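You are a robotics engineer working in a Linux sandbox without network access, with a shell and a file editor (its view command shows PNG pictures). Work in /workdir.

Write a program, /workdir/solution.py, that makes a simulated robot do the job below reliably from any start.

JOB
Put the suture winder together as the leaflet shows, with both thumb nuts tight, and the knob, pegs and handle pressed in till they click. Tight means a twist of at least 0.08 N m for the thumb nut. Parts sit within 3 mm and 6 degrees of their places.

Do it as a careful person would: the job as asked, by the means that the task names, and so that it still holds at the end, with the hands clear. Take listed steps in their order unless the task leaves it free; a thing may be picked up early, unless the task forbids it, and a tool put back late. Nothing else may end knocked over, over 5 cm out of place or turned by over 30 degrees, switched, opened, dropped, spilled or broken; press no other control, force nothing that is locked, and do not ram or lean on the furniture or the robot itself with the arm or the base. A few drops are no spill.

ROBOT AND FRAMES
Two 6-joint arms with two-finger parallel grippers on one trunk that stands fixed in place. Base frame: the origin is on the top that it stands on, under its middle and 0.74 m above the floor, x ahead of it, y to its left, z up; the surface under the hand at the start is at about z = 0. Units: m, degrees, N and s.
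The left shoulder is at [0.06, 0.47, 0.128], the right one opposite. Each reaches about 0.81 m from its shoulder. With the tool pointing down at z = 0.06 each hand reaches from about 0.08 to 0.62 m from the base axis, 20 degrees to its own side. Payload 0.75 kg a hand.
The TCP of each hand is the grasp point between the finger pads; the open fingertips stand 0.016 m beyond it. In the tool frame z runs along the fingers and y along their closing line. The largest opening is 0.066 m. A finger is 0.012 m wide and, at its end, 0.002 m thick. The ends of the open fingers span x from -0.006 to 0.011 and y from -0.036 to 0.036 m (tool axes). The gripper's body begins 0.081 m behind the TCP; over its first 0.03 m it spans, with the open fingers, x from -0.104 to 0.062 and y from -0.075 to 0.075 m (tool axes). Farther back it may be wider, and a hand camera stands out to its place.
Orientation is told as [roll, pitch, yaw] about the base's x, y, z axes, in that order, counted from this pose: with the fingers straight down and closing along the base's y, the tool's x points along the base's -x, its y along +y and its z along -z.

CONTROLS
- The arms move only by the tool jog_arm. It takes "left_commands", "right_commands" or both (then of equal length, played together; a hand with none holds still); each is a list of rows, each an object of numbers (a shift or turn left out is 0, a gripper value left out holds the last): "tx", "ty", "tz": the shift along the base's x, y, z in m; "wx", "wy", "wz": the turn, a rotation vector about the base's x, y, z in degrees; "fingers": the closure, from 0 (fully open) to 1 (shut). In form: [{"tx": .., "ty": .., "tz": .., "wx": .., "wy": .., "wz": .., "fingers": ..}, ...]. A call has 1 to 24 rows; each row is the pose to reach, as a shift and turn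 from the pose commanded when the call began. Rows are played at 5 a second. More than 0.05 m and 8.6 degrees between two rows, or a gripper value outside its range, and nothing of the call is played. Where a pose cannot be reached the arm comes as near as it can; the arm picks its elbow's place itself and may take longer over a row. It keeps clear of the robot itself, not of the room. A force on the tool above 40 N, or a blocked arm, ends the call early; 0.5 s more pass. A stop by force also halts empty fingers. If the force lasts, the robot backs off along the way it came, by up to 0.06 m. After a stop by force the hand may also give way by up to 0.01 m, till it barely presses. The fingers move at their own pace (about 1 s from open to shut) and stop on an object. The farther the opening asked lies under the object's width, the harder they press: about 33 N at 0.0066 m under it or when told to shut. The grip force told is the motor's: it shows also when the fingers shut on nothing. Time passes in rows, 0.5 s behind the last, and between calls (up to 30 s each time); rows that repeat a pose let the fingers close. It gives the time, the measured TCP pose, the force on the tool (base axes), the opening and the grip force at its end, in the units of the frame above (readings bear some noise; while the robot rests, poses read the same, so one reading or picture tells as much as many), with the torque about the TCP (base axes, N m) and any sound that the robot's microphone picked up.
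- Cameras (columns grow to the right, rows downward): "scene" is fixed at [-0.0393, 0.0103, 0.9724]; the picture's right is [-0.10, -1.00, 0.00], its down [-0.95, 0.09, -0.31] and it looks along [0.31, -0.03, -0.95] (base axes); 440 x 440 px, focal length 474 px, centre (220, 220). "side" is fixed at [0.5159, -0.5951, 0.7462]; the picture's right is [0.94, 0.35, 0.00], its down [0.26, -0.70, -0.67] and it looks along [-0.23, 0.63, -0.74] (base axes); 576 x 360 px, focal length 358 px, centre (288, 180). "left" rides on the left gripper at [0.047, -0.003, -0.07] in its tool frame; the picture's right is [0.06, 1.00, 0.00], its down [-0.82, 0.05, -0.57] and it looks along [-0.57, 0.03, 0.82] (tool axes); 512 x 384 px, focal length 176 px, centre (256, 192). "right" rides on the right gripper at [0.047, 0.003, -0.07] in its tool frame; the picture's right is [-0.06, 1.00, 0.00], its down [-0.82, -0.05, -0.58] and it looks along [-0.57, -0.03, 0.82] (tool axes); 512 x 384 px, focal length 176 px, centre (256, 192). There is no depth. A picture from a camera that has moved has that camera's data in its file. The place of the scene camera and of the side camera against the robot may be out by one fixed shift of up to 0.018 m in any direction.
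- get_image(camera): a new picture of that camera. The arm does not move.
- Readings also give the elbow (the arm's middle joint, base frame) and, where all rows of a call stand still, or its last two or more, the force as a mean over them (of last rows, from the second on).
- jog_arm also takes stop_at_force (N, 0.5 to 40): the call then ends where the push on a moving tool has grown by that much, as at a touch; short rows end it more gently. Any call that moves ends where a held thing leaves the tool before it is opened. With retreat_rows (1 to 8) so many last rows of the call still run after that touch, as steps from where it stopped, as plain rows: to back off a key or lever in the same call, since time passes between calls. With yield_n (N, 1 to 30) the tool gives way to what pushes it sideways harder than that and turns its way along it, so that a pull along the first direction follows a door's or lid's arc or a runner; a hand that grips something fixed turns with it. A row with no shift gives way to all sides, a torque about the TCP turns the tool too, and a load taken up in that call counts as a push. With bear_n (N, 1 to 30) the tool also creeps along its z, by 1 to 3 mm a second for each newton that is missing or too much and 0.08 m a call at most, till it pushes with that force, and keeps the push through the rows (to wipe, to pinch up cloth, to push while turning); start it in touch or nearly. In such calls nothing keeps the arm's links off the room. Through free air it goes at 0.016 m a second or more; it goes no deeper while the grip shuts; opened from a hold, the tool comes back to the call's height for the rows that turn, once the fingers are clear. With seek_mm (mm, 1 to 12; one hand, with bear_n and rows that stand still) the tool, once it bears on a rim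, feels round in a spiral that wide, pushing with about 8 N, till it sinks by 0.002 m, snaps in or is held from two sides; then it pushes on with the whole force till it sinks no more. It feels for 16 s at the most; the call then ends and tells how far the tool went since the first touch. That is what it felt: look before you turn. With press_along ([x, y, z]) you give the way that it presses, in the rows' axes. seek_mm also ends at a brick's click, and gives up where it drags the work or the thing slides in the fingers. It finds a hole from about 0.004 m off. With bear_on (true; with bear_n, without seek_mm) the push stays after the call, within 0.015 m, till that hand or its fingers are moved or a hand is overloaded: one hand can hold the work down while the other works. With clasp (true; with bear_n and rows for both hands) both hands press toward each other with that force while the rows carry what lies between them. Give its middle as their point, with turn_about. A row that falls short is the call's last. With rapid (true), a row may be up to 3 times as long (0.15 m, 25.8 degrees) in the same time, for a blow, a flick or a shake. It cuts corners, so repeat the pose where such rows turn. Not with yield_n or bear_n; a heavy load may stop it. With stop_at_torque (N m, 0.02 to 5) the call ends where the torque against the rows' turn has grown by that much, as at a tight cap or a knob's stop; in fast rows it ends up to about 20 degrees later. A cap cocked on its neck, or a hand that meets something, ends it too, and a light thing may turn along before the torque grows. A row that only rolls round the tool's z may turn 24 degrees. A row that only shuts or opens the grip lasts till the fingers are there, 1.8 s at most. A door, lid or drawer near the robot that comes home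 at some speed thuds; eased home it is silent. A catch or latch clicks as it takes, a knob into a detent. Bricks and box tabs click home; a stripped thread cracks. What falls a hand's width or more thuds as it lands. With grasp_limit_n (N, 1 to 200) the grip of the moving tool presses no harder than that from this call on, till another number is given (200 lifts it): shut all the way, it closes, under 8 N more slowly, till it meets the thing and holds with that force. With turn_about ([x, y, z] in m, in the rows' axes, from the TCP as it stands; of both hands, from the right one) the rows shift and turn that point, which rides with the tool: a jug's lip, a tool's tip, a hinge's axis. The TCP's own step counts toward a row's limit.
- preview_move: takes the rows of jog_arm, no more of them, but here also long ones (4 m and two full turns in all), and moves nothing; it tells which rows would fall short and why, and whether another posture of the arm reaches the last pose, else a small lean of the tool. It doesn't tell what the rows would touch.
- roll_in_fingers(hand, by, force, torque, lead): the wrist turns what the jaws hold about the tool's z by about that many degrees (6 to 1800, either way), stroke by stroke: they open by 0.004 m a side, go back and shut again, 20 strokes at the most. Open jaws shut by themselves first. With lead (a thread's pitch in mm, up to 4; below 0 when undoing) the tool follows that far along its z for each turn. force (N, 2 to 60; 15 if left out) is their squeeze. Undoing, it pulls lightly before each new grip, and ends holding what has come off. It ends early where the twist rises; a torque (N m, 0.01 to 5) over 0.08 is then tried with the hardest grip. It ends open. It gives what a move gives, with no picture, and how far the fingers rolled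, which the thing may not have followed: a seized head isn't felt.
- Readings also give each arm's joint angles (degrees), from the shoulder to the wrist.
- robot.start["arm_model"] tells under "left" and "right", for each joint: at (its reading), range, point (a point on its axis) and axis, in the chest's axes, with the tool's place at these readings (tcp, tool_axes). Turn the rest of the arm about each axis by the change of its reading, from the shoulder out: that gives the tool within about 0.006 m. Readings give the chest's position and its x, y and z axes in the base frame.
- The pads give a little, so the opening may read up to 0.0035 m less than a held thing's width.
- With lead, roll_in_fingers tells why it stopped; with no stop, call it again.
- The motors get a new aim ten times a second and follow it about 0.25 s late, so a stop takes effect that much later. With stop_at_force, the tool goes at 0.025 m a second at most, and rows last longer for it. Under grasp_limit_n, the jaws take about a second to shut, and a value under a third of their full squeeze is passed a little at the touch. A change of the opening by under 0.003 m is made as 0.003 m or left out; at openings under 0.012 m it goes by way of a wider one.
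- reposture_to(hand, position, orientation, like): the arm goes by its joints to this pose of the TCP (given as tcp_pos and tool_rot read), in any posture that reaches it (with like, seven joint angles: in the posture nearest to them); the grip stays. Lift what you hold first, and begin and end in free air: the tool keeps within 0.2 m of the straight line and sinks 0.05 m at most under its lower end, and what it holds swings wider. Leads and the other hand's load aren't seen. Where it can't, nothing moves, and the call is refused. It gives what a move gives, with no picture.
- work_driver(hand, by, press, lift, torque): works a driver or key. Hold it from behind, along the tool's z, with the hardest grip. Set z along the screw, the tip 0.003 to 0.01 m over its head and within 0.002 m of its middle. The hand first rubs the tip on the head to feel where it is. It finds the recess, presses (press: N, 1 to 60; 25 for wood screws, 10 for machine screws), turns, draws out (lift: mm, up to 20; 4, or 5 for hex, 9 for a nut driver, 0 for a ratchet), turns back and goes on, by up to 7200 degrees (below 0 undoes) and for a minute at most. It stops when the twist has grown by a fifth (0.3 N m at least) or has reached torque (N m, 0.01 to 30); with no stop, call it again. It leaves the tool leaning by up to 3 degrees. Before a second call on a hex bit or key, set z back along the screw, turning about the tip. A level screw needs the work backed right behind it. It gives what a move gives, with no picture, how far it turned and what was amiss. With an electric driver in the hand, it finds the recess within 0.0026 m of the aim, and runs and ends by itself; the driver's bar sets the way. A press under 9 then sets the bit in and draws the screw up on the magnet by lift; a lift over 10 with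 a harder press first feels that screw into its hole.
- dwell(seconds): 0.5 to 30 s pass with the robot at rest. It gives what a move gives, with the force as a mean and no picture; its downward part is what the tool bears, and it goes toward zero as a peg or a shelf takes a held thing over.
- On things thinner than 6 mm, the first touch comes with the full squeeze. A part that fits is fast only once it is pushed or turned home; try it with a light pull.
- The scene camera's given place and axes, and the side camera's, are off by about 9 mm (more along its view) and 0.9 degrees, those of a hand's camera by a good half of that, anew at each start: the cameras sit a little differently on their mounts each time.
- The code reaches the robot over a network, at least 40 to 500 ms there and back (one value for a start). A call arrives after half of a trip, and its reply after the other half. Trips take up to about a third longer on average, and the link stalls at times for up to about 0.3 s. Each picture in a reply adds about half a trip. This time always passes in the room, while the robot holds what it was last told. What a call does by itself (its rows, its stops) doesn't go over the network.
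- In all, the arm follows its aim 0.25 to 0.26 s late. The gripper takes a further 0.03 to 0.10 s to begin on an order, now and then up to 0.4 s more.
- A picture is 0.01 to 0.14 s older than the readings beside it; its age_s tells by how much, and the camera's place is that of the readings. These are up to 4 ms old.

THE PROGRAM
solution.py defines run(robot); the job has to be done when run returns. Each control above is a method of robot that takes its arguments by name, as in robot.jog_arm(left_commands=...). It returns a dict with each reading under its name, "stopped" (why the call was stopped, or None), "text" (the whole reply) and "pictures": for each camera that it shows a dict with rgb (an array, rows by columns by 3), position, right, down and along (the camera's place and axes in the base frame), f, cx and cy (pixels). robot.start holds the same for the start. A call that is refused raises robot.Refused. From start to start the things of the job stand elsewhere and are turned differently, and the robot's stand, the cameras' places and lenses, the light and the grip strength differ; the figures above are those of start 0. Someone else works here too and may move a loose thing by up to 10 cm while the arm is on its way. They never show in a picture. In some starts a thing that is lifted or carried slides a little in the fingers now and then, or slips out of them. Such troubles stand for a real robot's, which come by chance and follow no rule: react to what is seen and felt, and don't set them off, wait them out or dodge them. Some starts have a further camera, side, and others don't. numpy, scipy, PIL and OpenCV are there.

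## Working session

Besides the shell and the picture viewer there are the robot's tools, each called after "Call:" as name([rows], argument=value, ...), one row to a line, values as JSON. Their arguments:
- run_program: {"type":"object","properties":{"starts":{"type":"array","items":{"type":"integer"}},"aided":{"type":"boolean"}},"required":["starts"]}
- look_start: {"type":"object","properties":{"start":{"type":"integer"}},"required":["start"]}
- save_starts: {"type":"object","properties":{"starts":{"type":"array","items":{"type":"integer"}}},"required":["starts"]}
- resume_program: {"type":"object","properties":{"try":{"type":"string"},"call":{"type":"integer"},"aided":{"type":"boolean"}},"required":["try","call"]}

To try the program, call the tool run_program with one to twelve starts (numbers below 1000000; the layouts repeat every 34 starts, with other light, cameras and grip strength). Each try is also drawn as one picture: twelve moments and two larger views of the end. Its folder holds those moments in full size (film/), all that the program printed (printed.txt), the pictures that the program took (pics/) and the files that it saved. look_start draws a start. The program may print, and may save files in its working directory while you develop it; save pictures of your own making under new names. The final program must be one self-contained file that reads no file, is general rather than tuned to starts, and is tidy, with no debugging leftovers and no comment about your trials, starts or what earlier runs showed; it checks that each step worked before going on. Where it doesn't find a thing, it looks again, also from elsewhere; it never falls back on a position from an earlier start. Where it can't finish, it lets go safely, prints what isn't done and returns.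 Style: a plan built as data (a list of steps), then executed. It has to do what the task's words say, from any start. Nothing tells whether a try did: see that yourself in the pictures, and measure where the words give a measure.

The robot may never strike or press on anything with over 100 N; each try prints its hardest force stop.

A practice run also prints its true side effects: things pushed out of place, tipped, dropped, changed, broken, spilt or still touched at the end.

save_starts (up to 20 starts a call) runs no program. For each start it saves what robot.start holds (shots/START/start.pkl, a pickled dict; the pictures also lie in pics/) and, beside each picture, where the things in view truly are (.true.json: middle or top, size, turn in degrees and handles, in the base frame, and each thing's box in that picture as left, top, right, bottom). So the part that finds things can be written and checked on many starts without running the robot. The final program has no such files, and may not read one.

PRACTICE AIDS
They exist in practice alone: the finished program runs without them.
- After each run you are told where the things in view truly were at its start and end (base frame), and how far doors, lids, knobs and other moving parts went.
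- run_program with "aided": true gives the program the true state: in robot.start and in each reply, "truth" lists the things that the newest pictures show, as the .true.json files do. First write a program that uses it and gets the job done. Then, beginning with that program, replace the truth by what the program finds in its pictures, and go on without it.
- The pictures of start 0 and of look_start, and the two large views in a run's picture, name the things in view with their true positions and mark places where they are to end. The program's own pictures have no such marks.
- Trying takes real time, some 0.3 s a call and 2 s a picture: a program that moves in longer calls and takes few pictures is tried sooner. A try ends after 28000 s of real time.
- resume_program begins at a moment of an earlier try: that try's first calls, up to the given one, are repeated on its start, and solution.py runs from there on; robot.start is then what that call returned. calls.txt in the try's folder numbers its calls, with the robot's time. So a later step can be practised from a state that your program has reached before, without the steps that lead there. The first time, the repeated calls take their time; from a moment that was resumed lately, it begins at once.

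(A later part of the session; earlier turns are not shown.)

```bash
cd /workdir && ls && wc -l src/* && cat dev/faults.txt && cat dev/opts.py | head -120
```

```text
dev
final.py
pics
runs
shots
solution.py
src
start0
tmp
tools
    32 src/a2_paint.py
   132 src/a_geom.py
   175 src/b_shape.py
   197 src/c_vision.py
   125 src/d_parts.py
   122 src/e_kin.py
   111 src/f_belief.py
   251 src/g_arm.py
   319 src/h2_find.py
   143 src/h3_eyes.py
   256 src/h_world.py
   141 src/i_grip.py
   585 src/j_skill.py
    47 src/k_plan.py
  2636 total
{1: {'only': ('winding wheel', 'crank wheel', 'handle', 'first peg', 'second peg'), 'handle': 'rim', 'first peg': 'deep', 'second peg': 'rim'}, 2: {'only': ('winding wheel', 'crank wheel', 'handle', 'first peg', 'second peg'), 'handle': 'rim', 'first peg': 'deep', 'second peg': 'rim'}, 3: {'only': ('winding wheel', 'crank wheel', 'handle', 'first peg', 'second peg'), 'handle': 'rim', 'first peg': 'deep', 'second peg': 'rim'}, 8: {'only': ('winding wheel', 'crank wheel', 'handle', 'first peg', 'second peg'), 'handle': 'rim', 'first peg': 'deep', 'second peg': 'rim'}, 7: {'only': ('winding wheel', 'crank wheel', 'handle', 'first peg', 'second peg'), 'handle': 'deep', 'first peg': 'rim', 'second peg': 'deep'}, 42: {'only': ('winding wheel', 'crank wheel', 'handle', 'first peg', 'second peg'), 'handle': 'deep', 'first peg': 'rim', 'second peg': 'deep'}}TRIES=7
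# fault injection by start number
FAULTS=eval(open('/workdir/dev/faults.txt').read()).get(start_no(),{})
if 'only' in FAULTS: PLAN=tuple(p for p in PLAN if p[1] in FAULTS['only'] and p[0]=='mount')
def drop(self,thing):
    arm=thing.parent;print('The fault: dropping',thing.name,(thing.middle()/MM).round());arm.set_fingers(min(arm.opening+12*MM,FULL_OPENING));arm.check_hold({'stopped':'left the tool'})
_pick=Hands.pick_up
def pick(self,thing,stance):
    _pick(self,thing,stance)
    if FAULTS.get(thing.name)=='lift':
        del FAULTS[thing.name];stance.arm.slide(shifted(stance.arm.frame(),[.004,.008,0]));drop(self,thing)
Hands.pick_up=pick
_line=Fitter.line_up
def line(self,thing):
    f=FAULTS.get(thing.name)
    if f=='hover':
        del FAULTS[thing.name];a=thing.parent;a.slide(shifted(a.frame(),[-.008,-.008,.012]));drop(self,thing)
    _line(self,thing)
Fitter.line_up=line
_slide=Fitter.slide_in
def slide_in(self,thing):
    f=FAULTS.get(thing.name)
    if f=='rim':
        del FAULTS[thing.name];self.line_up(thing);a=thing.parent;ang=np.random.default_rng(start_no()+len(thing.name)).uniform(0,6.3)
        out=rz(ang)@unit((self.home(thing)[0][:3,3]-self.things[thing.seat.host].frame()[:3,3])*[1,1,0]);log('fault rim',thing.name,ang/DEG)
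        a.slide(shifted(a.frame(),.003*out),.005);a.slide(shifted(a.frame(),[0,0,-.004]),.005,learn=False);thing.put(a,shifted(thing.frame(),-.003*out-(.003,.0055)[start_no()%2]*EZ),IN_FINGERS);return
    _slide(self,thing)
    if f=='deep':
        del FAULTS[thing.name];log('fault deep',thing.name);thing.put(thing.parent,shifted(thing.frame(),.0025*EZ),IN_FINGERS)
Fitter.slide_in=slide_in
```

```bash
cd /workdir && cat src/j_skill.py
```

```text
# ---------------------------------------------------------------- taking and leaving parts

HOVER, ROOMY, TIGHT_SPOT = 0.012, (7 * MM, 0.045), (4 * MM, 0.024)
AT_REST = spread_of((1, 1, 0.3), (0.3, 0.3, 1.5))
IN_FINGERS = spread_of((0.7, 0.1, 0.7), (0.3, 1, 0.5))
PUSHED = spread_of((1.2, 0.1, 1.2), (0.3, 6, 0.5))
REVERSIBLE = ("roller", "nut", "peg")


def nearest_turn(kind, frame, wanted):
    """Of the poses in which the part looks as at frame, the one that is turned least against `wanted`."""
    relative = frame[:3, :3].T @ wanted[:3, :3]
    angle = np.arctan2(relative[1, 0] - relative[0, 1], relative[0, 0] + relative[1, 1])
    step = 2 * np.pi / len(TURNS[kind]) if len(TURNS[kind]) < 3 else 1e-6
    return frame @ pose(rotation=rz(step * np.round(angle / step)))


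class Hands:
    def __init__(self, world):
        self.world, self.things, self.arms, self.eyes = world, world.things, list(world.arms.values()), Eyes(world)

    def site(self, thing, frame, slack, away):
        obstacles = {arm: self.world.obstacles(arm, [thing], PARKED[arm.partner.hand]) for arm in self.arms}
        return Site(thing.kind, frame, obstacles, slack, away)

    def glance(self, arm):
        """Takes a picture and checks how the part lies in the fingers; gives the landmarks seen in place too."""
        shot, landmarks = self.eyes.glance(arm)
        if arm.held:
            self.world.track(shot, arm.held, IN_FINGERS)
            log("   in hand", self.world.shares, difference(arm.held.local, self.planned) / U6, [t.name for t in landmarks])
        return shot, landmarks

    def reach(self, thing, stance, fitted=False):
        """Brings the open fingers from where they hover to round a part, looking twice on the way."""
        arm, grip = stance.arm, stance.grip
        for share in (0.35, 0):
            shot, landmarks = self.glance(arm)
            found = self.world.track(shot, thing, AT_REST)
            log("   reach", self.world.shares, [t.name for t in landmarks])
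            if not arm.partner.held and LOOKS[thing.kind].twin < 360 and self.world.turn_round(shot, thing):
                raise Trouble(f"the {thing.name} lies the other way round")
            confirmed = thing.parent in landmarks if thing.kind == "peg" else thing.letdowns_at(thing.frame()) > 1
            if not (found or confirmed or (fitted and landmarks)):
                raise Trouble(f"the {thing.name} isn't where it was seen")
            goal = nearest_turn(thing.kind, thing.frame(), stance.tool @ grip.hold) @ inverse(grip.hold)
            arm.slide(shifted(goal, share * stance.away), 0.01, 0.002 if share == 0 else np.inf)

    def close(self, thing, stance):
        arm = stance.arm
        arm.set_fingers(0)
        log("   closed", arm.opening / MM, arm.reply[arm.hand + "_finger_force"])
        if not -4 * MM < arm.opening - stance.grip.width < 1.5 * MM:
            raise Trouble(f"the fingers didn't shut squarely on the {thing.name}")

    def hold(self, thing, stance):
        """Shuts the fingers on a part, which goes with the hand from then on."""
        arm, grip = stance.arm, stance.grip
        self.close(thing, stance)
        local = inverse(arm.frame()) @ nearest_turn(thing.kind, thing.frame(), arm.frame() @ grip.hold)
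        hold = shifted(grip.hold, (local[:3, 3] - grip.hold[:3, 3]) * [1, 0, 1])
        thing.put(arm, arm.frame() @ hold, spread_of((1, 0.3, 1), (1.2, 1.2, 1.2)))
        arm.held, arm.held_width = thing, grip.width
        self.planned = grip.hold  # dev

    def take(self, thing, stance):
        self.world.bring(stance.arm, stance.hover(), stance.opening)
        self.reach(thing, stance)
        self.hold(thing, stance)

    def pick_up(self, thing, stance):
        nest = thing.parent
        self.take(thing, stance)
        stance.arm.slide(shifted(stance.arm.frame(), 0.035 * EZ), 0.008)
        if nest:
            nest.loosen(0.2 * ON_TABLE)
        self.glance(stance.arm)

    def stance_at(self, site, thing):
        """How the arm that holds a part can bring it to a site, as it now lies in the fingers."""
        arm = thing.parent
        if arm not in site.obstacles:
            return NO_STANCE
        return site.best(arm, Grip(thing.local, arm.held_width))

    def tool_for(self, thing, frame):
        return nearest_turn(thing.kind, frame, thing.frame()) @ inverse(thing.local)

    def back_off(self, arm):
        """Opens the fingers a little and draws them back."""
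        if arm.held:
            arm.release()
        arm.set_fingers(min(arm.opening + 9 * MM, FULL_OPENING))
        tool = arm.frame()
        ways = [shifted(tool, length * way) for length in (0.04, 0.025) for way in (-tool[:3, 2], EZ)]
        arm.slide(next((goal for goal in ways if leeway(backward(arm.hand, goal)) > 0), ways[-1]), 0.01)

    def perches(self, thing, tilt=None):
        """Sites on free parts of the table where a part can be left and taken anew."""
        points = np.vstack([other.points()[::7, :2] for other in self.world.known() if other is not thing])
        feet = np.array(list(SHOULDERS.values()))[:, :2]
        rim = ConvexHull(np.vstack([points, feet])).equations
        spots = np.mgrid[-0.2:0.6:0.015, -0.4:0.4:0.015].reshape(2, -1).T
        room = np.min([cKDTree(points).query(spots)[0], norm_of(spots) - 0.06, cdist(spots, feet).min(1) - 0.12,
                       -(spots @ rim[:, :2].T + rim[:, 2]).max(1) + 0.03], 0) - thing.shape.radius
        merit = np.where(room > 0.012, room.clip(0, 0.07) - 0.2 * cdist(spots, feet).max(1), -np.inf)
        lies = resting(thing.kind, tilt)
        lies = shifted(lies, -carry(lies, thing.shape.middle) * [1, 1, 0])
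        obstacles = self.site(thing, lies, *ROOMY).obstacles
        for _ in range(10):
            if np.isinf(merit.max()):
                return
            spot = spots[merit.argmax()]
            merit[norm_of(spots - spot) < 0.08] = -np.inf
            for spin in spins(30 if lies[2, 2] < 0.5 else 60 if thing.kind in KEY_HOLES else 360):
                yield Site(thing.kind, pose((*spot, 0)) @ spin @ lies, obstacles, 6 * MM, 0.04 * EZ)

    def put_down(self, thing, target=None, tilt=None):
        """Leaves the held part on the table, if need be so that it can be taken to a target from there."""
        cost, stance, perches = np.inf, None, list(self.perches(thing, tilt))
        lasts = target.stances(GRIPS[thing.kind]) if target else []
        for gap in (0.0025, 0.006, 0.012):
            for perch in perches if stance is None else ():
                there = self.stance_at(perch.raised(gap), thing)
                if there.cost < cost:
                    total = there.cost + (min(perch.match(lasts, cost - there.cost)[0], 50) if lasts else 0)
                    if total < cost:
                        cost, stance, frame, drop = total, there, perch.frame, gap - 0.0045
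        log("   put down", cost)
        if stance is None:
            raise Trouble(f"there is no place to put the {thing.name} down")
        arm = stance.arm
        self.world.bring(arm, stance.hover())
        self.glance(arm)
        tool = self.tool_for(thing, frame)
        arm.slide(shifted(tool, (drop + 0.01) * EZ), 0.01)
        arm.slide(shifted(tool, drop * EZ), 0.004, learn=False)
        frame = nearest_turn(thing.kind, frame, thing.frame())
        self.back_off(arm)
        thing.put(None, frame, ON_TABLE)
        thing.ends_known = target is not None

    def first_stance(self, thing, target):
        """How to take a part for a target, and whether it must be left on the table and taken anew on the way."""
        frames = [thing.frame()]
        if thing.kind in REVERSIBLE and frames[0][2, 2] < 0.5:
            frames.append(frames[0] @ pose(2 * thing.shape.middle, rx(np.pi)))
        best, lasts = (np.inf, None, False, None), target.stances(GRIPS[thing.kind])
        onward = functools.cache(lambda: sorted(((perch.match(lasts)[0] + 2.5, perch) for perch in self.perches(thing)),
                                                key=lambda entry: entry[0]))
        for (handicap, room), frame in itertools.product(((0, ROOMY), (1.5, TIGHT_SPOT)), frames):
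            source = self.site(thing, frame, *room)
            cost, first, _ = source.match(lasts, best[0] - handicap)
            if first:
                best = (cost + handicap, first, False, frame)
            if best[0] > handicap + 3.5:
                firsts = source.stances(GRIPS[thing.kind] + SPARE_GRIPS[thing.kind] * bool(handicap))
                for further, perch in onward():
                    cost, _, first = perch.match(firsts, best[0] - handicap - further if further < np.inf else 0)
                    if first:
                        best = (cost + handicap + further, first, True, frame)
        _, first, detour, frame = best
        log("   plan", best[0], first and first.arm.hand, "detour" * detour)
        if first is None:
            raise Trouble(f"no hand can take the {thing.name} from where it lies to its place")
        if frame is not frames[0]:
            thing.put(thing.parent, frame, AT_REST)
        return first, detour

    def fetch(self, thing, target):
        """Takes a part and gives the stance in which it comes to the target."""
        for _ in range(4):
            detour = False
            if not isinstance(thing.parent, Arm):
                thing.letdowns.append(thing.middle())
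                first, detour = self.first_stance(thing, target)
                self.pick_up(thing, first)
                thing.letdowns.clear()
            last = self.stance_at(target, thing)
            if not detour and last.cost < 12:
                return last
            self.put_down(thing, target)
            self.eyes.locate(thing)
        raise Trouble(f"no hand can bring the {thing.name} to its place")


# ---------------------------------------------------------------- fitting parts

@dataclass(frozen=True, eq=False)
class Seat:
    """Where a part belongs, in the axes of the thing that takes it; its way there from the first touch; and how
    much of that way is left when it has slid as far as it goes without force."""
    host: str
    frame: np.ndarray
    stroke: np.ndarray
    left: float


def seat(host, place, stroke, left=0.0, rotation=np.eye(3)):
    return Seat(host, at_mm(*place, rotation), np.array(stroke) * MM, left * MM)


SEATS = {
    "reel": seat("base", (CHEEKS[0] - 10.5, CHEEKS[1], 60), (0, 0, -65), 1, ry(90 * DEG)),
    "axle": seat("base", (CHEEKS[0] - CHEEK_FACE + 53, *CHEEKS[1:]), (53, 0, 0), 0, ry(-90 * DEG)),
    "knob": seat("base", (CHEEKS[0] + CHEEK_FACE + 0.9, *CHEEKS[1:]), (-15, 0, 0), 2.5, ry(90 * DEG)),
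    "roller": seat("base", (*POST, 52), (0, 0, -26), 1),
    "winding wheel": seat("base", (*STUDS[0], 18), (0, 0, -39.7), 1),
    "crank wheel": seat("base", (*STUDS[1], 18), (0, 0, -39.7), 1),
    "first nut": seat("base", (*STUDS[0], 46.7), (0, 0, -11), 6),
    "second nut": seat("base", (*STUDS[1], 46.7), (0, 0, -11), 6),
    "handle": seat("crank wheel", (HANDLE_CIRCLE, 0, 3), (0, 0, -10), 2.5),
    "first peg": seat("winding wheel", (PEG_CIRCLE, 0, 3), (0, 0, -10), 3.5),
    "second peg": seat("winding wheel", (-PEG_CIRCLE, 0, 3), (0, 0, -10), 3.5),
}
TRIES = 7
PITCH, TIGHT = 1 * MM, 0.125


class Fitter(Hands):
    def __init__(self, world):
        super().__init__(world)
        for name, place in SEATS.items():
            self.things[name].seat = place

    def home(self, thing):
        """A part's place and its stroke, in the robot's axes."""
        host = self.things[thing.seat.host].frame()
        return host @ thing.seat.frame, host[:3, :3] @ thing.seat.stroke

    def home_site(self, thing):
        frame, stroke = self.home(thing)
        return self.site(thing, frame, 2.5 * MM, -stroke - HOVER * unit(stroke))

    def progress(self, thing):
        """How far a part is short of its place along the stroke, and how far its leading end is off to the side."""
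        frame, stroke = self.home(thing)
        off = frame[:3, 3] - thing.frame()[:3, 3]
        short = off @ unit(stroke)
        return short, norm(off - short * unit(stroke))

    def engaged(self, thing):
        (frame, stroke), (short, aside) = self.home(thing), self.progress(thing)
        lean = angle_between(frame[:3, 2], thing.frame()[:3, 2])
        aside /= 2 if isinstance(thing.parent, Arm) else 1
        return -0.006 < short < norm(stroke) - 0.002 and aside < 0.0045 and min(lean, np.pi - lean) < 12 * DEG

    def seated(self, thing):
        frame, seat = self.home(thing)[0], thing.seat
        twist = norm(difference(nearest_turn(thing.kind, frame, thing.frame()), thing.frame())[3:])
        log("   seated?", np.array(self.progress(thing)) / MM, twist / DEG)
        return (self.engaged(thing) and self.progress(thing)[0] < seat.left + 0.0045
                and (thing.kind not in KEY_HOLES or twist < 5 * DEG))

    def fix(self, thing):
        """Takes a part to be in its place for good."""
        frame = self.home(thing)[0]
        if thing.kind in KEY_HOLES:
            frame = pose(frame[:3, 3], rz(heading(thing.frame()[:3, 0])))
        thing.put(self.things[thing.seat.host], frame, spread_of(0.3, (0.2, 0.2, 2)))

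    def clicks(self):
        return sum(arm.clicks for arm in self.arms)

    def line_up(self, thing):
        arm, host = thing.parent, self.things[thing.seat.host]
        for gap in (0.007, 0.002):
            shot, landmarks = self.glance(arm)
            seen = host.kind in KEY_HOLES and self.world.track(shot, host, spread_of(0.1, (0.05, 0.05, 2)))
            if not seen and self.things["base"] not in landmarks and "base" in self.eyes.moved(shot):
                raise Trouble("the base isn't where it was seen")
            frame, stroke = self.home(thing)
            arm.slide(shifted(self.tool_for(thing, frame), -stroke - gap * unit(stroke)), 0.005,
                      0.0015 if gap < 0.005 else np.inf)

    def feed(self, thing, last_tool):
        """Slides the held part along its stroke as far as it goes without force; False if it sticks before."""
        arm, way, left = thing.parent, unit(self.home(thing)[1]), thing.seat.left
        short, heard, stalls, steer = self.progress(thing)[0], self.clicks(), 0, np.zeros(3)
        while short > left - 0.002 and self.clicks() == heard:
            goal = max(short - 0.005, left - 0.004) - (0, 0.002, 0.001, 0.003)[stalls]
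            arm.slide(shifted(last_tool, steer - goal * way), 0.0025, learn=False)
            before, short = short, self.progress(thing)[0]
            state(self, thing, "   feed")
            stalls = 0 if before - short > 0.25 * (before - goal) else stalls + 1
            if stalls and short < left + 0.003 and (stalls > 1 or arm.force[2] > 9):
                return True
            if stalls > 3:
                return False
            astray = (last_tool @ thing.local - thing.frame())[:3, 3]
            steer = (0.7 * steer + 0.6 * (astray - way * (astray @ way))).clip(-0.002, 0.002)
< truncated lines 294-307 >
...rm.frame(), self.progress(thing)[0] * way)
        if not self.engaged(thing):
            self.line_up(thing)
            last_tool = self.tool_for(thing, self.home(thing)[0])
        for _ in range(2):
            if self.feed(thing, last_tool):
                return
            self.glance(arm)
            if self.progress(thing)[0] < thing.seat.left + 0.002:
                return
            self.seek(thing)
            self.glance(arm)
            if self.clicks() > heard:
                return
            if not self.engaged(thing):
                break
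            last_tool = shifted(arm.frame(), self.progress(thing)[0] * way)
            if thing.seat.host == "base":
                last_tool = self.tool_for(thing, self.home(thing)[0])
        if not (self.engaged(thing) and self.feed(thing, last_tool)):
            raise Trouble(f"the {thing.name} sticks")

    def press(self, thing, limit, backer=None):
        """Pushes the held part ever harder, against the backing hand if there is one; whether it clicks."""
        way, point, heard = unit(self.home(thing)[1]), thing.middle(), self.clicks()
        pushes = {thing.parent: way, backer: -way} if backer else {thing.parent: way}
        tools, start, travel = {arm: arm.frame() for arm in pushes}, self.progress(thing)[0], 0.0
        for force in range(4, limit + 1, 4):
            gone = {thing.parent: min(travel, 0.008 if backer else 0.004) + 0.0015, backer: 0.0005}
            goals = {arm: arm.leaning(shifted(tools[arm], gone[arm] * push), push) + arm.give(force * push, point)
                     for arm, push in pushes.items()}
            if backer and force > 4 and norm(backer.force) > 22:
                goals[backer] = backer.aim
            stopped = jog_together({arm: np.linspace(arm.aim, goal, 4)[[1, 2, 3, 3]] for arm, goal in goals.items()},
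                                   pushing=True)
            state(self, thing, f"   press {force} {self.clicks()}")
            short, aside = self.progress(thing)
            travel = start - short
            astray = short < -0.005 or aside > 0.012 or (travel > 0.0065 and not backer)
            if self.clicks() > heard or stopped or astray or norm(thing.parent.force) > 36:
                break
        jog_together({arm: np.linspace(arm.aim, arm.eased(), 3)[1:] for arm in pushes})
        if self.clicks() == heard and travel > 0.004 and not backer:
            thing.put(thing.parent, shifted(thing.frame(), (0.001 - travel) * way), PUSHED)
        return self.clicks() > heard

    def click_in(self, thing):
        """Presses home a part that is held by its sides; whether it clicks.

        Pressed hard onto its hole's rim it would slide in the fingers, so in doubt the hand feels for the hole
        first. If it is in there and still doesn't click, it is left standing, to be taken anew.
        """
        arm, heard, left = thing.parent, self.clicks(), thing.seat.left
        if self.progress(thing)[0] < left + 0.001 and self.press(thing, 16):
            return True
        if self.seek(thing) and self.clicks() == heard and not self.press(thing, 28):
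            if self.engaged(thing) and self.progress(thing)[0] < left + 0.002:
                self.back_off(arm)
        return self.clicks() > heard

    def square_up(self, thing):
        """Turns a wheel to stand as the leaflet shows it, by the part that has just been pressed into it."""
        arm, wheel = thing.parent, self.things[thing.seat.host]
        wanted = nearest_turn(wheel.kind, self.home(wheel)[0], wheel.frame())
        self.glance(arm)
        angle = wrap(heading(thing.seat.frame[:3, 3]) - heading(carry(inverse(wanted), thing.frame()[:3, 3])))
        log("   square up", angle / DEG)
        if abs(angle) > 1.5 * DEG:
            swings = wanted @ pose(rotation=rz(np.linspace(0, angle, 6)[1:])) @ inverse(wanted)
            arm.follow(backward(arm.hand, swings @ arm.frame()), 0.003, learn=False)
        wheel.put(wheel.parent, wanted, spread_of(0.3, (0.2, 0.2, 3)))

    def bracing(self, thing, backed):
        """The stance in which one hand backs a part, and the site at which the other presses the thing onto it."""
        heads = self.site(backed, backed.frame(), 4 * MM, 0.035).stances(GRIPS[backed.kind])
        source, options = self.site(thing, thing.frame(), *ROOMY), []
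        for arm in self.arms:
            for back in [back for back in heads if back.arm is arm.partner][:5]:
                target = self.home_site(thing)
                target.obstacles = {arm: self.world.obstacles(arm, [thing], backward(back.arm.hand, back.tool))}
                if lasts := target.stances(GRIPS[thing.kind]):
                    direct = self.stance_at(target, thing).cost if thing.parent in self.arms else source.match(lasts)[0]
                    options.append((back.cost + min(lasts[0].cost + 4, direct), back, target))
        cost, back, target = min(options, key=lambda option: option[0], default=(np.inf, None, None))
        log("   bracing", cost, back and back.arm.hand)
        if cost == np.inf:
            raise Trouble(f"the hands can't get at both ends of the {backed.name}")
        return back, target

    def grasp_engaged(self, thing, target):
        """Takes hold of a part that is already on its way in."""
        lasts = Site(thing.kind, target.frame, target.obstacles, 2.5 * MM, 0.0).stances(GRIPS[thing.kind])
        first = Site(thing.kind, thing.frame(), target.obstacles, 4 * MM, 0.03).match(lasts)[1]
        if first is None:
            raise Trouble(f"no hand can get at the {thing.name}")
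        self.take(thing, first)

    def attempt(self, thing, clicks, backed):
        back, target = self.bracing(thing, backed) if backed else (None, self.home_site(thing))
        if self.engaged(thing) and not isinstance(thing.parent, Arm):
            self.grasp_engaged(thing, target)
        else:
            stance = self.fetch(thing, target)
            self.world.bring(stance.arm, stance.hover())
        arm = thing.parent
        if back:
            self.world.travel(back.arm, back.hover(), back.opening)
            self.reach(backed, back, fitted=True)
            self.close(backed, back)
        heard = self.clicks()
        self.slide_in(thing)
        if clicks and self.clicks() == heard:
            if not (self.press(thing, 44, back.arm) if back else self.click_in(thing)):
                raise Trouble(f"the {thing.name} doesn't click")
        if thing.seat.host in KEY_HOLES:
            self.square_up(thing)
        if thing.kind in KEY_HOLES:
            self.glance(arm)
            turned = nearest_turn(thing.kind, self.home(thing)[0], thing.frame())
            arm.slide(pose(thing.frame()[:3, 3], turned[:3, :3]) @ inverse(thing.local), learn=False)
        self.back_off(arm)
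        if back:
            self.back_off(back.arm)
        return self.world.track(self.glance(arm)[0], thing, AT_REST)

    def recover(self, thing, clicked):
        """Gets the hands clear after a mishap; a part that is still held stays in the hand unless it has clicked."""
        for arm in self.arms:
            if arm.held and clicked:
                self.back_off(arm)
            elif arm.held and self.progress(thing)[1] < 0.02:
                stroke = self.home(thing)[1]
                out = norm(stroke) + HOVER - self.progress(thing)[0]
                arm.slide(shifted(arm.frame(), -max(out, 0.002) * unit(stroke)), 0.005, learn=False)
            elif not arm.held and arm.frame()[2, 3] < 0.17:
                self.back_off(arm)

    def excuse(self, thing, trouble, clicked=False):
        """Tells of a mishap and gets clear of it."""
        print(f"Mishap with the {thing.name}: {trouble}.")
        try:
            self.recover(thing, clicked)
        except Trouble as further:
            print(f"And then: {further}.")

    def mount(self, name, clicks=False, backed=None):
        """Puts a part in its place, trying again after mishaps; every other time with a new grip."""
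        thing, heard, seen = self.things[name], self.clicks(), False
        for number in range(TRIES):
            try:
                if isinstance(thing.parent, Arm) and number % 2 == 0 and thing.kind != "peg":
                    self.put_down(thing)
                    self.eyes.locate(self.things["base"])
                clicked = clicks and self.clicks() > heard
                if not clicked and thing.seat.host in KEY_HOLES:
                    self.eyes.find_holes(self.things[thing.seat.host])
                if not (seen or clicked or isinstance(thing.parent, Arm)):
                    frame, stroke = self.home(thing)
                    self.eyes.locate(thing, [shifted(frame, -share * stroke) for share in (0.1, 0.55)] * bool(number))
                if clicked or (not clicks and not isinstance(thing.parent, Arm) and self.seated(thing)):
                    return self.fix(thing)
                seen = self.attempt(thing, clicks, self.things.get(backed)) and self.seated(thing)
            except Trouble as trouble:
                self.excuse(thing, trouble, clicks and self.clicks() > heard)
                seen = False
        raise Trouble(f"the {name} won't go into its place")

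    def screwing(self, nut):
        """A stance over a nut, as upright as can be, and the span through which the last joint can turn there."""
        site, options = self.site(nut, nut.frame(), 5 * MM, 0.025), []
        rolls = np.linspace(LOWEST[5], HIGHEST[5], 85)[2:-5]
        for arm, (tilt, grip) in itertools.product(self.arms, SCREWING.items()):
            if (stance := site.best(arm, grip)).cost < np.inf:
                posture = backward(arm.hand, stance.tool)
                balls = arm_balls(arm.hand, np.c_[np.tile(posture[:5], (len(rolls), 1)), rolls], BODY_BALLS)
                free = (site.obstacles[arm].gaps(*balls) > 6 * MM) & (abs(tilt * np.sin(rolls - posture[5])) < 4.5)
                span = max((list(run) for fits, run in itertools.groupby(range(len(rolls)), free.__getitem__) if fits),
                           key=len, default=[0])
                if len(span) > 6:
                    options.append((stance.cost + 16 / len(span) + abs(tilt) / 8, stance, *rolls[span][[0, -1]]))
        if not options:
            raise Trouble(f"no hand has room to turn the {nut.name}")
        _, stance, first, last = min(options, key=lambda option: option[0])
        log("   screwing", stance and stance.arm.hand, first / DEG, last / DEG, np.arccos(-stance.tool[2, 2]) / DEG)
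        return stance, first, last

    def gauge(self, nut, arm):
        """Looks how high a nut is on its stud; if that can't be made out, takes it to be at the thread's start."""
        nut.put(self.things["base"], shifted(self.home(nut)[0], 0.003 * EZ), spread_of((0.3, 0.3, 4), 0.3))
        seen = self.world.measure(self.glance(arm)[0], nut)
        log("   gauge", seen, self.progress(nut)[0] / MM, tru(self.world, nut.name))
        return self.progress(nut)[0] if seen else nut.seat.left

    def round_nut(self, nut, stance, height):
        """Centres the open fingers on a nut that is some way up its stud."""
        arm = stance.arm
        rotation = align(arm.frame()[:3, 2], stance.tool[:3, 2]) @ arm.frame()[:3, :3]
        middle = self.home(nut)[0][:3, 3] + (7.5 * MM + max(height, 0.001)) * EZ
        tool = pose(middle - rotation @ NUT_MIDDLE, rotation)
        if norm(difference(tool, arm.frame())[:3]) > 1.5 * MM:
            arm.slide(tool, 0.008, 1.5 * MM)

    def firm(self, arm):
        """Turns on by a few degrees; whether the twist holds at well over what is asked for."""
        twists = []
        for _ in range(5):
            arm.roll(2.5 * DEG)
            twists.append(arm.twist)
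            log("   firm", twists[-1], (arm.aim - arm.joints)[5] / DEG, arm.force, arm.opening / MM)
            if sum(twist > TIGHT for twist in twists) == 2:
                return True
        return False

    def stroke(self, nut, stance, angle, step):
        """Turns a gripped nut by an angle, or till the twist rises; whether it is tight then."""
        arm, parts = stance.arm, int(np.ceil(angle / min(165 * DEG, 15 * step)))
        for _ in range(parts):
            stopped = arm.roll(angle / parts, step, stop_at_torque=0.08)
            if arm.opening < 0.8 * stance.grip.width:
                raise Trouble(f"the fingers slid off the {nut.name}")
            if stopped or arm.twist > 0.8 * TIGHT:
                return self.firm(arm)
        return False

    def spin_down(self, nut, stance, first, last):
        """Turns a nut stroke by stroke; whether it gets tight by the time that it must be down."""
        arm = stance.arm
        height = self.gauge(nut, arm)
        while height > -0.003:
            arm.roll(first - arm.posture()[5])
            self.round_nut(nut, stance, height)
            self.close(nut, stance)
            tight = self.stroke(nut, stance, last - first, (20 if height > 0.0023 else 7) * DEG)
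            height -= PITCH * max(arm.posture()[5] - first, 0.3 * (last - first)) / (2 * np.pi)
            log("   stroke", height / MM, tight)
            arm.set_fingers(stance.opening)
            if tight and height > 0.0025:
                raise Trouble(f"the {nut.name} jams before it is down")
            if tight:
                return True
        return False

    def restart(self, nut, stance):
        """Lifts a nut that has slid past the start of the thread and lowers it till it catches."""
        arm = stance.arm
        height = self.gauge(nut, arm)
        self.round_nut(nut, stance, height)
        self.close(nut, stance)
        nut.put(arm, nut.frame(), IN_FINGERS)
        arm.held, arm.held_width = nut, stance.grip.width
        arm.slide(shifted(arm.frame(), (nut.seat.left + 0.002 - height) * EZ), 0.003, 0.0015, learn=False)
        self.slide_in(nut)
        arm.release()
        arm.set_fingers(stance.opening)

    def screw(self, nut):
        stance, first, last = self.screwing(nut)
        arm = stance.arm
        self.world.bring(arm, stance.hover(), stance.opening)
        self.round_nut(nut, stance, self.gauge(nut, arm) + 0.014)
        for _ in range(3):
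            if self.spin_down(nut, stance, first, last):
                return self.back_off(arm)
            self.restart(nut, stance)
        raise Trouble(f"the {nut.name} turns without getting tight")

    def tighten(self, name):
        """Screws a nut down till it is tight, trying again after mishaps."""
        nut = self.things[name]
        for number in range(4):
            try:
                if number:
                    self.eyes.locate(self.things["base"])
                    self.mount(name)
                self.screw(nut)
                return self.fix(nut)
            except Trouble as trouble:
                self.excuse(nut, trouble)
        raise Trouble(f"the {name} won't get tight")
```

```bash
cd /workdir && sed -n 290,312p src/j_skill.py; cat src/g_arm.py
```

```text
            if stalls > 3:
                return False
            astray = (last_tool @ thing.local - thing.frame())[:3, 3]
            steer = (0.7 * steer + 0.6 * (astray - way * (astray @ way))).clip(-0.002, 0.002)
        return True

    def seek(self, thing):
        """Lets the hand feel gently round for the hole and push on; whether it found it."""
        arm = thing.parent
        stopped = arm.act("jog_arm", bear_n=8, seek_mm=4, press_along=unit(self.home(thing)[1]).tolist(),
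                          **{arm.hand + "_commands": [{"tx": 0}] * 2})
        thing.loosen(PUSHED)
        state(self, thing, f"   seek {str(stopped)[30:50]} {self.clicks()}")
        return "sank" in str(stopped)

    def slide_in(self, thing):
        arm, way, heard = thing.parent, unit(self.home(thing)[1]), self.clicks()
        last_tool = shifted(arm.frame(), self.progress(thing)[0] * way)
        if not self.engaged(thing):
            self.line_up(thing)
            last_tool = self.tool_for(thing, self.home(thing)[0])
        for _ in range(2):
            if self.feed(thing, last_tool):


# ---------------------------------------------------------------- moving an arm

ROW_KEYS = ("tx", "ty", "tz", "wx", "wy", "wz")
JOINT_ERRORS = np.diag(np.radians([1.0, 0.8, 0.8, 2.0, 2.0, 2.0]) ** 2)
JOINT_PLAY = np.diag(np.radians([0.05, 0.05, 0.07, 0.1, 0.1, 0.07]) ** 2)
MOUNT_ERRORS = spread_of((5, 4, 6), 0.35)
STIFFNESS = np.array([140.0, 550.0, 450.0, 50.0, 90.0, 12.0])


class Trouble(Exception):
    """A step didn't work out; the text says how."""


class Stopped(Trouble):
    """A move ended early."""


def call(robot, control, **arguments):
    try:
        return getattr(robot, control)(**arguments)
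    except robot.Refused as refusal:
        raise Stopped(f"the robot refused {control} ({refusal})") from refusal


def within_reach(hand, postures):
    if not np.isfinite(postures).all():
        raise Trouble(f"the {hand} arm can't reach there")
    return postures


def read_pose(reply, hand):
    rotation = Rotation.from_euler("xyz", reply[hand + "_tool_rot"], degrees=True).as_matrix()
    return pose(reply[hand + "_tcp_pos"], rotation @ TOOL_DOWN)


def usual_lags(hand, joints):
    """How far each joint's aim must lead it to turn it backward and forward, against friction and weight."""
    points, _, tool = chain(hand, joints)
    reach = np.hypot(*(0.4 * points[2] + 0.35 * points[4] + 0.25 * tool[:3, 3] - SHOULDERS[hand])[:2])
    return np.radians([[-0.2, -0.9 - 5.2 * reach, -0.85, -0.2, -0.2, -0.25], [0.2, -0.3, 0.0, 0.2, 0.1, 0.25]])


class Arm:
    """One arm: what it reads, what it was told, and where its tool truly is."""

    def __init__(self, robot, hand, belief):
        self.robot, self.hand, self.belief = robot, hand, belief
        self.errors, self.play = JointErrors(belief, JOINT_ERRORS), JointErrors(belief, JOINT_PLAY)
        self.joints = self.aim = backward(hand, read_pose(robot.start, hand))
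        self.opening = robot.start[hand + "_opening"]
        self.told_mount = inverse(read_pose(robot.start, hand)) @ Picture(robot.start["pictures"][hand]).told
        self.camera = Node(belief, self, self.told_mount, MOUNT_ERRORS)
        self.fingers = Node(belief, self, np.eye(4), np.zeros((6, 6)))
        self.extra_lags = np.zeros((2, 6))
        self.gains, self.trail = np.ones(3), []
        self.partner, self.held, self.held_width, self.clicks = None, None, 0.0, 0
        self.reply, self.force, self.twist = robot.start, np.zeros(3), 0.0

    def forget(self):
        self.belief.reset(self.errors, JOINT_ERRORS)
        self.belief.reset(self.camera, MOUNT_ERRORS)

    def posture(self):
        """The true joint angles."""
        return self.joints + self.errors.angles + self.play.angles

    def frame(self):
        return forward(self.hand, self.posture())

    def motion(self, point):
        out = np.zeros((6, len(self.belief.covariance)))
        out[:, self.errors.slot] = out[:, self.play.slot] = jacobian(self.hand, self.posture(), point)
        return out

    def balls(self, opening=None):
        """Balls, in tool axes, that cover the hand and what it holds."""
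        balls = hand_balls(self.opening if opening is None else opening)
        if self.held:
            points = carry(self.held.local, self.held.shape.skin(0.008)[0])
            balls = np.vstack([balls, np.c_[points, np.full(len(points), 0.002)]])
        return balls

    def moved_to(self, joints):
        kept = np.exp(-abs(joints - self.joints).sum() / (25 * DEG) - 0.05)
        self.play.angles *= kept
        self.belief.reset(self.play, (1 - kept ** 2) * JOINT_PLAY, kept)
        self.joints = joints

    def read(self, reply, aim):
        """Takes in a call's reply and what the call commanded."""
        self.moved_to(backward(self.hand, read_pose(reply, self.hand)))
        self.reply, self.opening, self.aim = reply, reply[self.hand + "_opening"], aim
        self.force, self.twist = np.array(reply[self.hand + "_force"]), reply[self.hand + "_ft_torque"][2]
        self.clicks += any(word in str(reply.get("heard", "")) for word in ("snap", "click"))

    def check_hold(self, reply):
        if self.held and (self.opening < 0.4 * self.held_width or "left the tool" in str(reply["stopped"])):
            thing = self.release()
            thing.put(None, pose(thing.middle() * [1, 1, 0]) @ resting(thing.kind), ON_TABLE)
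            raise Trouble(f"the {thing.name} slipped out of the {self.hand} hand")

    def release(self):
        thing, self.held = self.held, None
        thing.put(None, thing.frame(), spread_of(1.5, 2))
        return thing

    def lags(self):
        return usual_lags(self.hand, self.joints) + self.extra_lags

    def still(self):
        """The aim at which the arm neither sinks nor rises."""
        return self.joints + self.lags().mean(0)

    def take_aim(self, aim):
        """Sets the command outright, by the joints."""
        tool = forward(self.hand, within_reach(self.hand, aim))
        angles = Rotation.from_matrix(tool[:3, :3] @ TOOL_DOWN).as_euler("xyz", degrees=True)
        self.read(call(self.robot, "reposture_to", hand=self.hand, position=tool[:3, 3].tolist(),
                       orientation=angles.tolist(), like=list(self.reply[self.hand + "_joint angles"])), aim)

    def settle(self, reply):
        """Stops and the robot's own routines shift the command by an unknown amount: sets one that holds still."""
        self.read(reply, self.aim)
        self.take_aim(self.still())

    def act(self, tool, **options):
        """Calls one of the robot's own routines; gives the reason why it stopped."""
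        reply = call(self.robot, tool, **options)
        for arm in (self, self.partner)[:1 + ("passed its limit" in str(reply["stopped"]))]:
            arm.settle(reply)
        self.check_hold(reply)
        return reply["stopped"]

    def rows(self, aims, opening=None):
        start = forward(self.hand, self.aim)
        rows = [dict(zip(ROW_KEYS, (difference(tool, start) / np.repeat([1, DEG], 3)).tolist()))
                for tool in forward(self.hand, within_reach(self.hand, aims))]
        if opening is not None:
            for row in rows:
                row["fingers"] = float(np.clip(1 - opening / FULL_OPENING, 0, 1))
        return rows

    def paced(self, aims, pace):
        """Aims along the way through the given ones, with no more than `pace` metres of travel for each row."""
        way = np.vstack([self.aim, aims])
        fine = np.vstack([np.linspace(a, b, 12, endpoint=False) for a, b in zip(way, way[1:])] + [way[-1]])
        tools = forward(self.hand, fine)
        turns = Rotation.from_matrix(tools[1:, :3, :3] @ tools[:-1, :3, :3].swapaxes(1, 2)).magnitude()
        shifts = np.linalg.norm(np.diff(tools[:, :3, 3], axis=0), axis=1)
        swings = abs(np.diff(fine, axis=0) / [1, 1, 1, 1.3, 1.3, 1.3]).max(1)
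        run = np.r_[0, np.cumsum(np.max([shifts / pace, turns / (7 * DEG), swings / (6 * DEG)], 0) + 1e-9)]
        marks = np.linspace(0, run[-1], int(np.ceil(run[-1])) + 1)[1:]
        return np.stack([np.interp(marks, run, column) for column in fine.T], -1)

    def jog(self, aims, opening=None, rows=18, **options):
        """Plays one row for each aim, up to `rows` in a call; gives the reason if it is stopped."""
        for batch in np.array_split(aims, int(np.ceil(len(aims) / rows))):
            if stopped := jog_together({self: batch}, opening, **options):
                return stopped
        return None

    def aims_for(self, postures):
        """Aims that lead the joints through true postures, allowing for their lag."""
        joints = np.asarray(postures) - self.errors.angles - self.play.angles
        lag, aims = self.aim - self.joints, []
        for before, after in zip(np.vstack([self.joints, joints]), joints):
            low, high = usual_lags(self.hand, after) + self.extra_lags
            share = (abs(after - before) / (0.08 * DEG)).clip(0, 1) ** 2
            lag = lag + share * (np.where(after > before, high, low) - lag)
            aims.append(after + lag)
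        return np.array(aims)

    def follow(self, postures, pace=0.04, opening=None, learn=True):
        """Moves through true postures in free air."""
        start = self.posture()
        way = np.vstack([start, within_reach(self.hand, postures)])
        way = np.vstack([np.linspace(a, b, 2 + int(abs(b - a).max() / (3 * DEG)))[1:] for a, b in zip(way, way[1:])])
        aims = self.paced(self.aims_for(way), pace)
        if stopped := self.jog(np.vstack([aims, aims[-1]]), opening):
            raise Stopped(f"the {self.hand} arm {stopped}")
        last_step = way[-1] - (way[-2] if len(way) > 1 else start)
        if learn:
            miss = (way[-1] - self.posture()).clip(-0.6 * DEG, 0.6 * DEG) * (abs(last_step) > 0.08 * DEG)
            self.extra_lags[(last_step > 0).astype(int), range(6)] += miss * [0.2, 0.6, 0.25, 0.1, 0.15, 0.1]
            self.extra_lags = self.extra_lags.clip(-1.5 * DEG, 1.5 * DEG)

    def line(self, goal, step=0.01):
        """True postures along the straight way from the tool's pose to goal."""
        start = self.frame()
        way = difference(goal, start)
        shares = np.linspace(0, 1, 2 + int(max(norm(way[:3]) / step, norm(way[3:]) / (3 * DEG))))[1:]
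        postures = backward(self.hand, np.array([nudged(start, share * way) for share in shares]))
        if leeway(postures).min() < -8 * DEG or abs(np.diff(postures, axis=0, prepend=[self.posture()])).max() > 1:
            raise Trouble(f"the {self.hand} arm can't go straight there")
        return postures

    def slide(self, goal, pace=0.02, within=np.inf, **options):
        """Goes straight to a pose, and again if it ends further off than `within`, with ever more allowance."""
        for allowance in (1, 1, 1.5, 1.5, 2, 2):
            self.follow(self.line(goal), pace, **options)
            if norm(difference(goal, self.frame())[:3]) < allowance * within:
                return

    def roll(self, angle, step=20 * DEG, **options):
        """Turns the last joint alone; gives the reason if it is stopped."""
        shares = np.linspace(0, 1, 1 + int(np.ceil(abs(angle) / step + 1e-6)))[1:]
        aims = self.aim + np.outer(shares * angle, np.eye(6)[5])
        return self.jog(aims, rows=int(min(170 * DEG / step, 16)), **options)

    def set_fingers(self, opening, **options):
        self.jog(np.tile(self.still(), (2, 1)), opening, **options)

    def give(self, force, point):
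        """How far the aims must lead the joints for the hand to push with a force at a point."""
        return jacobian(self.hand, self.posture(), point)[:3].T @ force / STIFFNESS

    def leaning(self, tool, way):
        """The aim for a true pose at which each joint is about to give in to a move along `way`."""
        here, ahead = backward(self.hand, shifted(tool, np.outer((0, 0.002), way)))
        low, high = self.lags()
        share = ((ahead - here) / (0.16 * DEG) + 0.5).clip(0, 1)
        return here - self.errors.angles - self.play.angles + low + share * (high - low)

    def eased(self):
        """The aim with the push taken off."""
        return self.joints + (self.aim - self.joints).clip(*self.lags())

    def fell_short(self):
        """Whether the tool is much farther from its command than the joints' lags explain."""
        miss = difference(*forward(self.hand, np.array([self.aim, self.eased()])))
        return norm(miss[:3]) > 0.025 or norm(miss[3:]) > 6 * DEG


def jog_together(aims, opening=None, pushing=False, **options):
    """Plays rows for one arm or both, as many for each; gives the reason if it is stopped."""
    first = next(iter(aims))
    commands = {arm.hand + "_commands": arm.rows(way, opening) for arm, way in aims.items()}
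    reply = call(first.robot, "jog_arm", **commands, **options)
    stopped = reply["stopped"]
    if not stopped:
        for arm, way in aims.items():
            arm.read(reply, way[-1])
        stopped = "fell short" if not pushing and any(arm.fell_short() for arm in aims) else None
    if stopped:
        for arm in (first, first.partner):
            arm.settle(reply)
    for arm in aims:
        arm.check_hold(reply)
    return stopped
```

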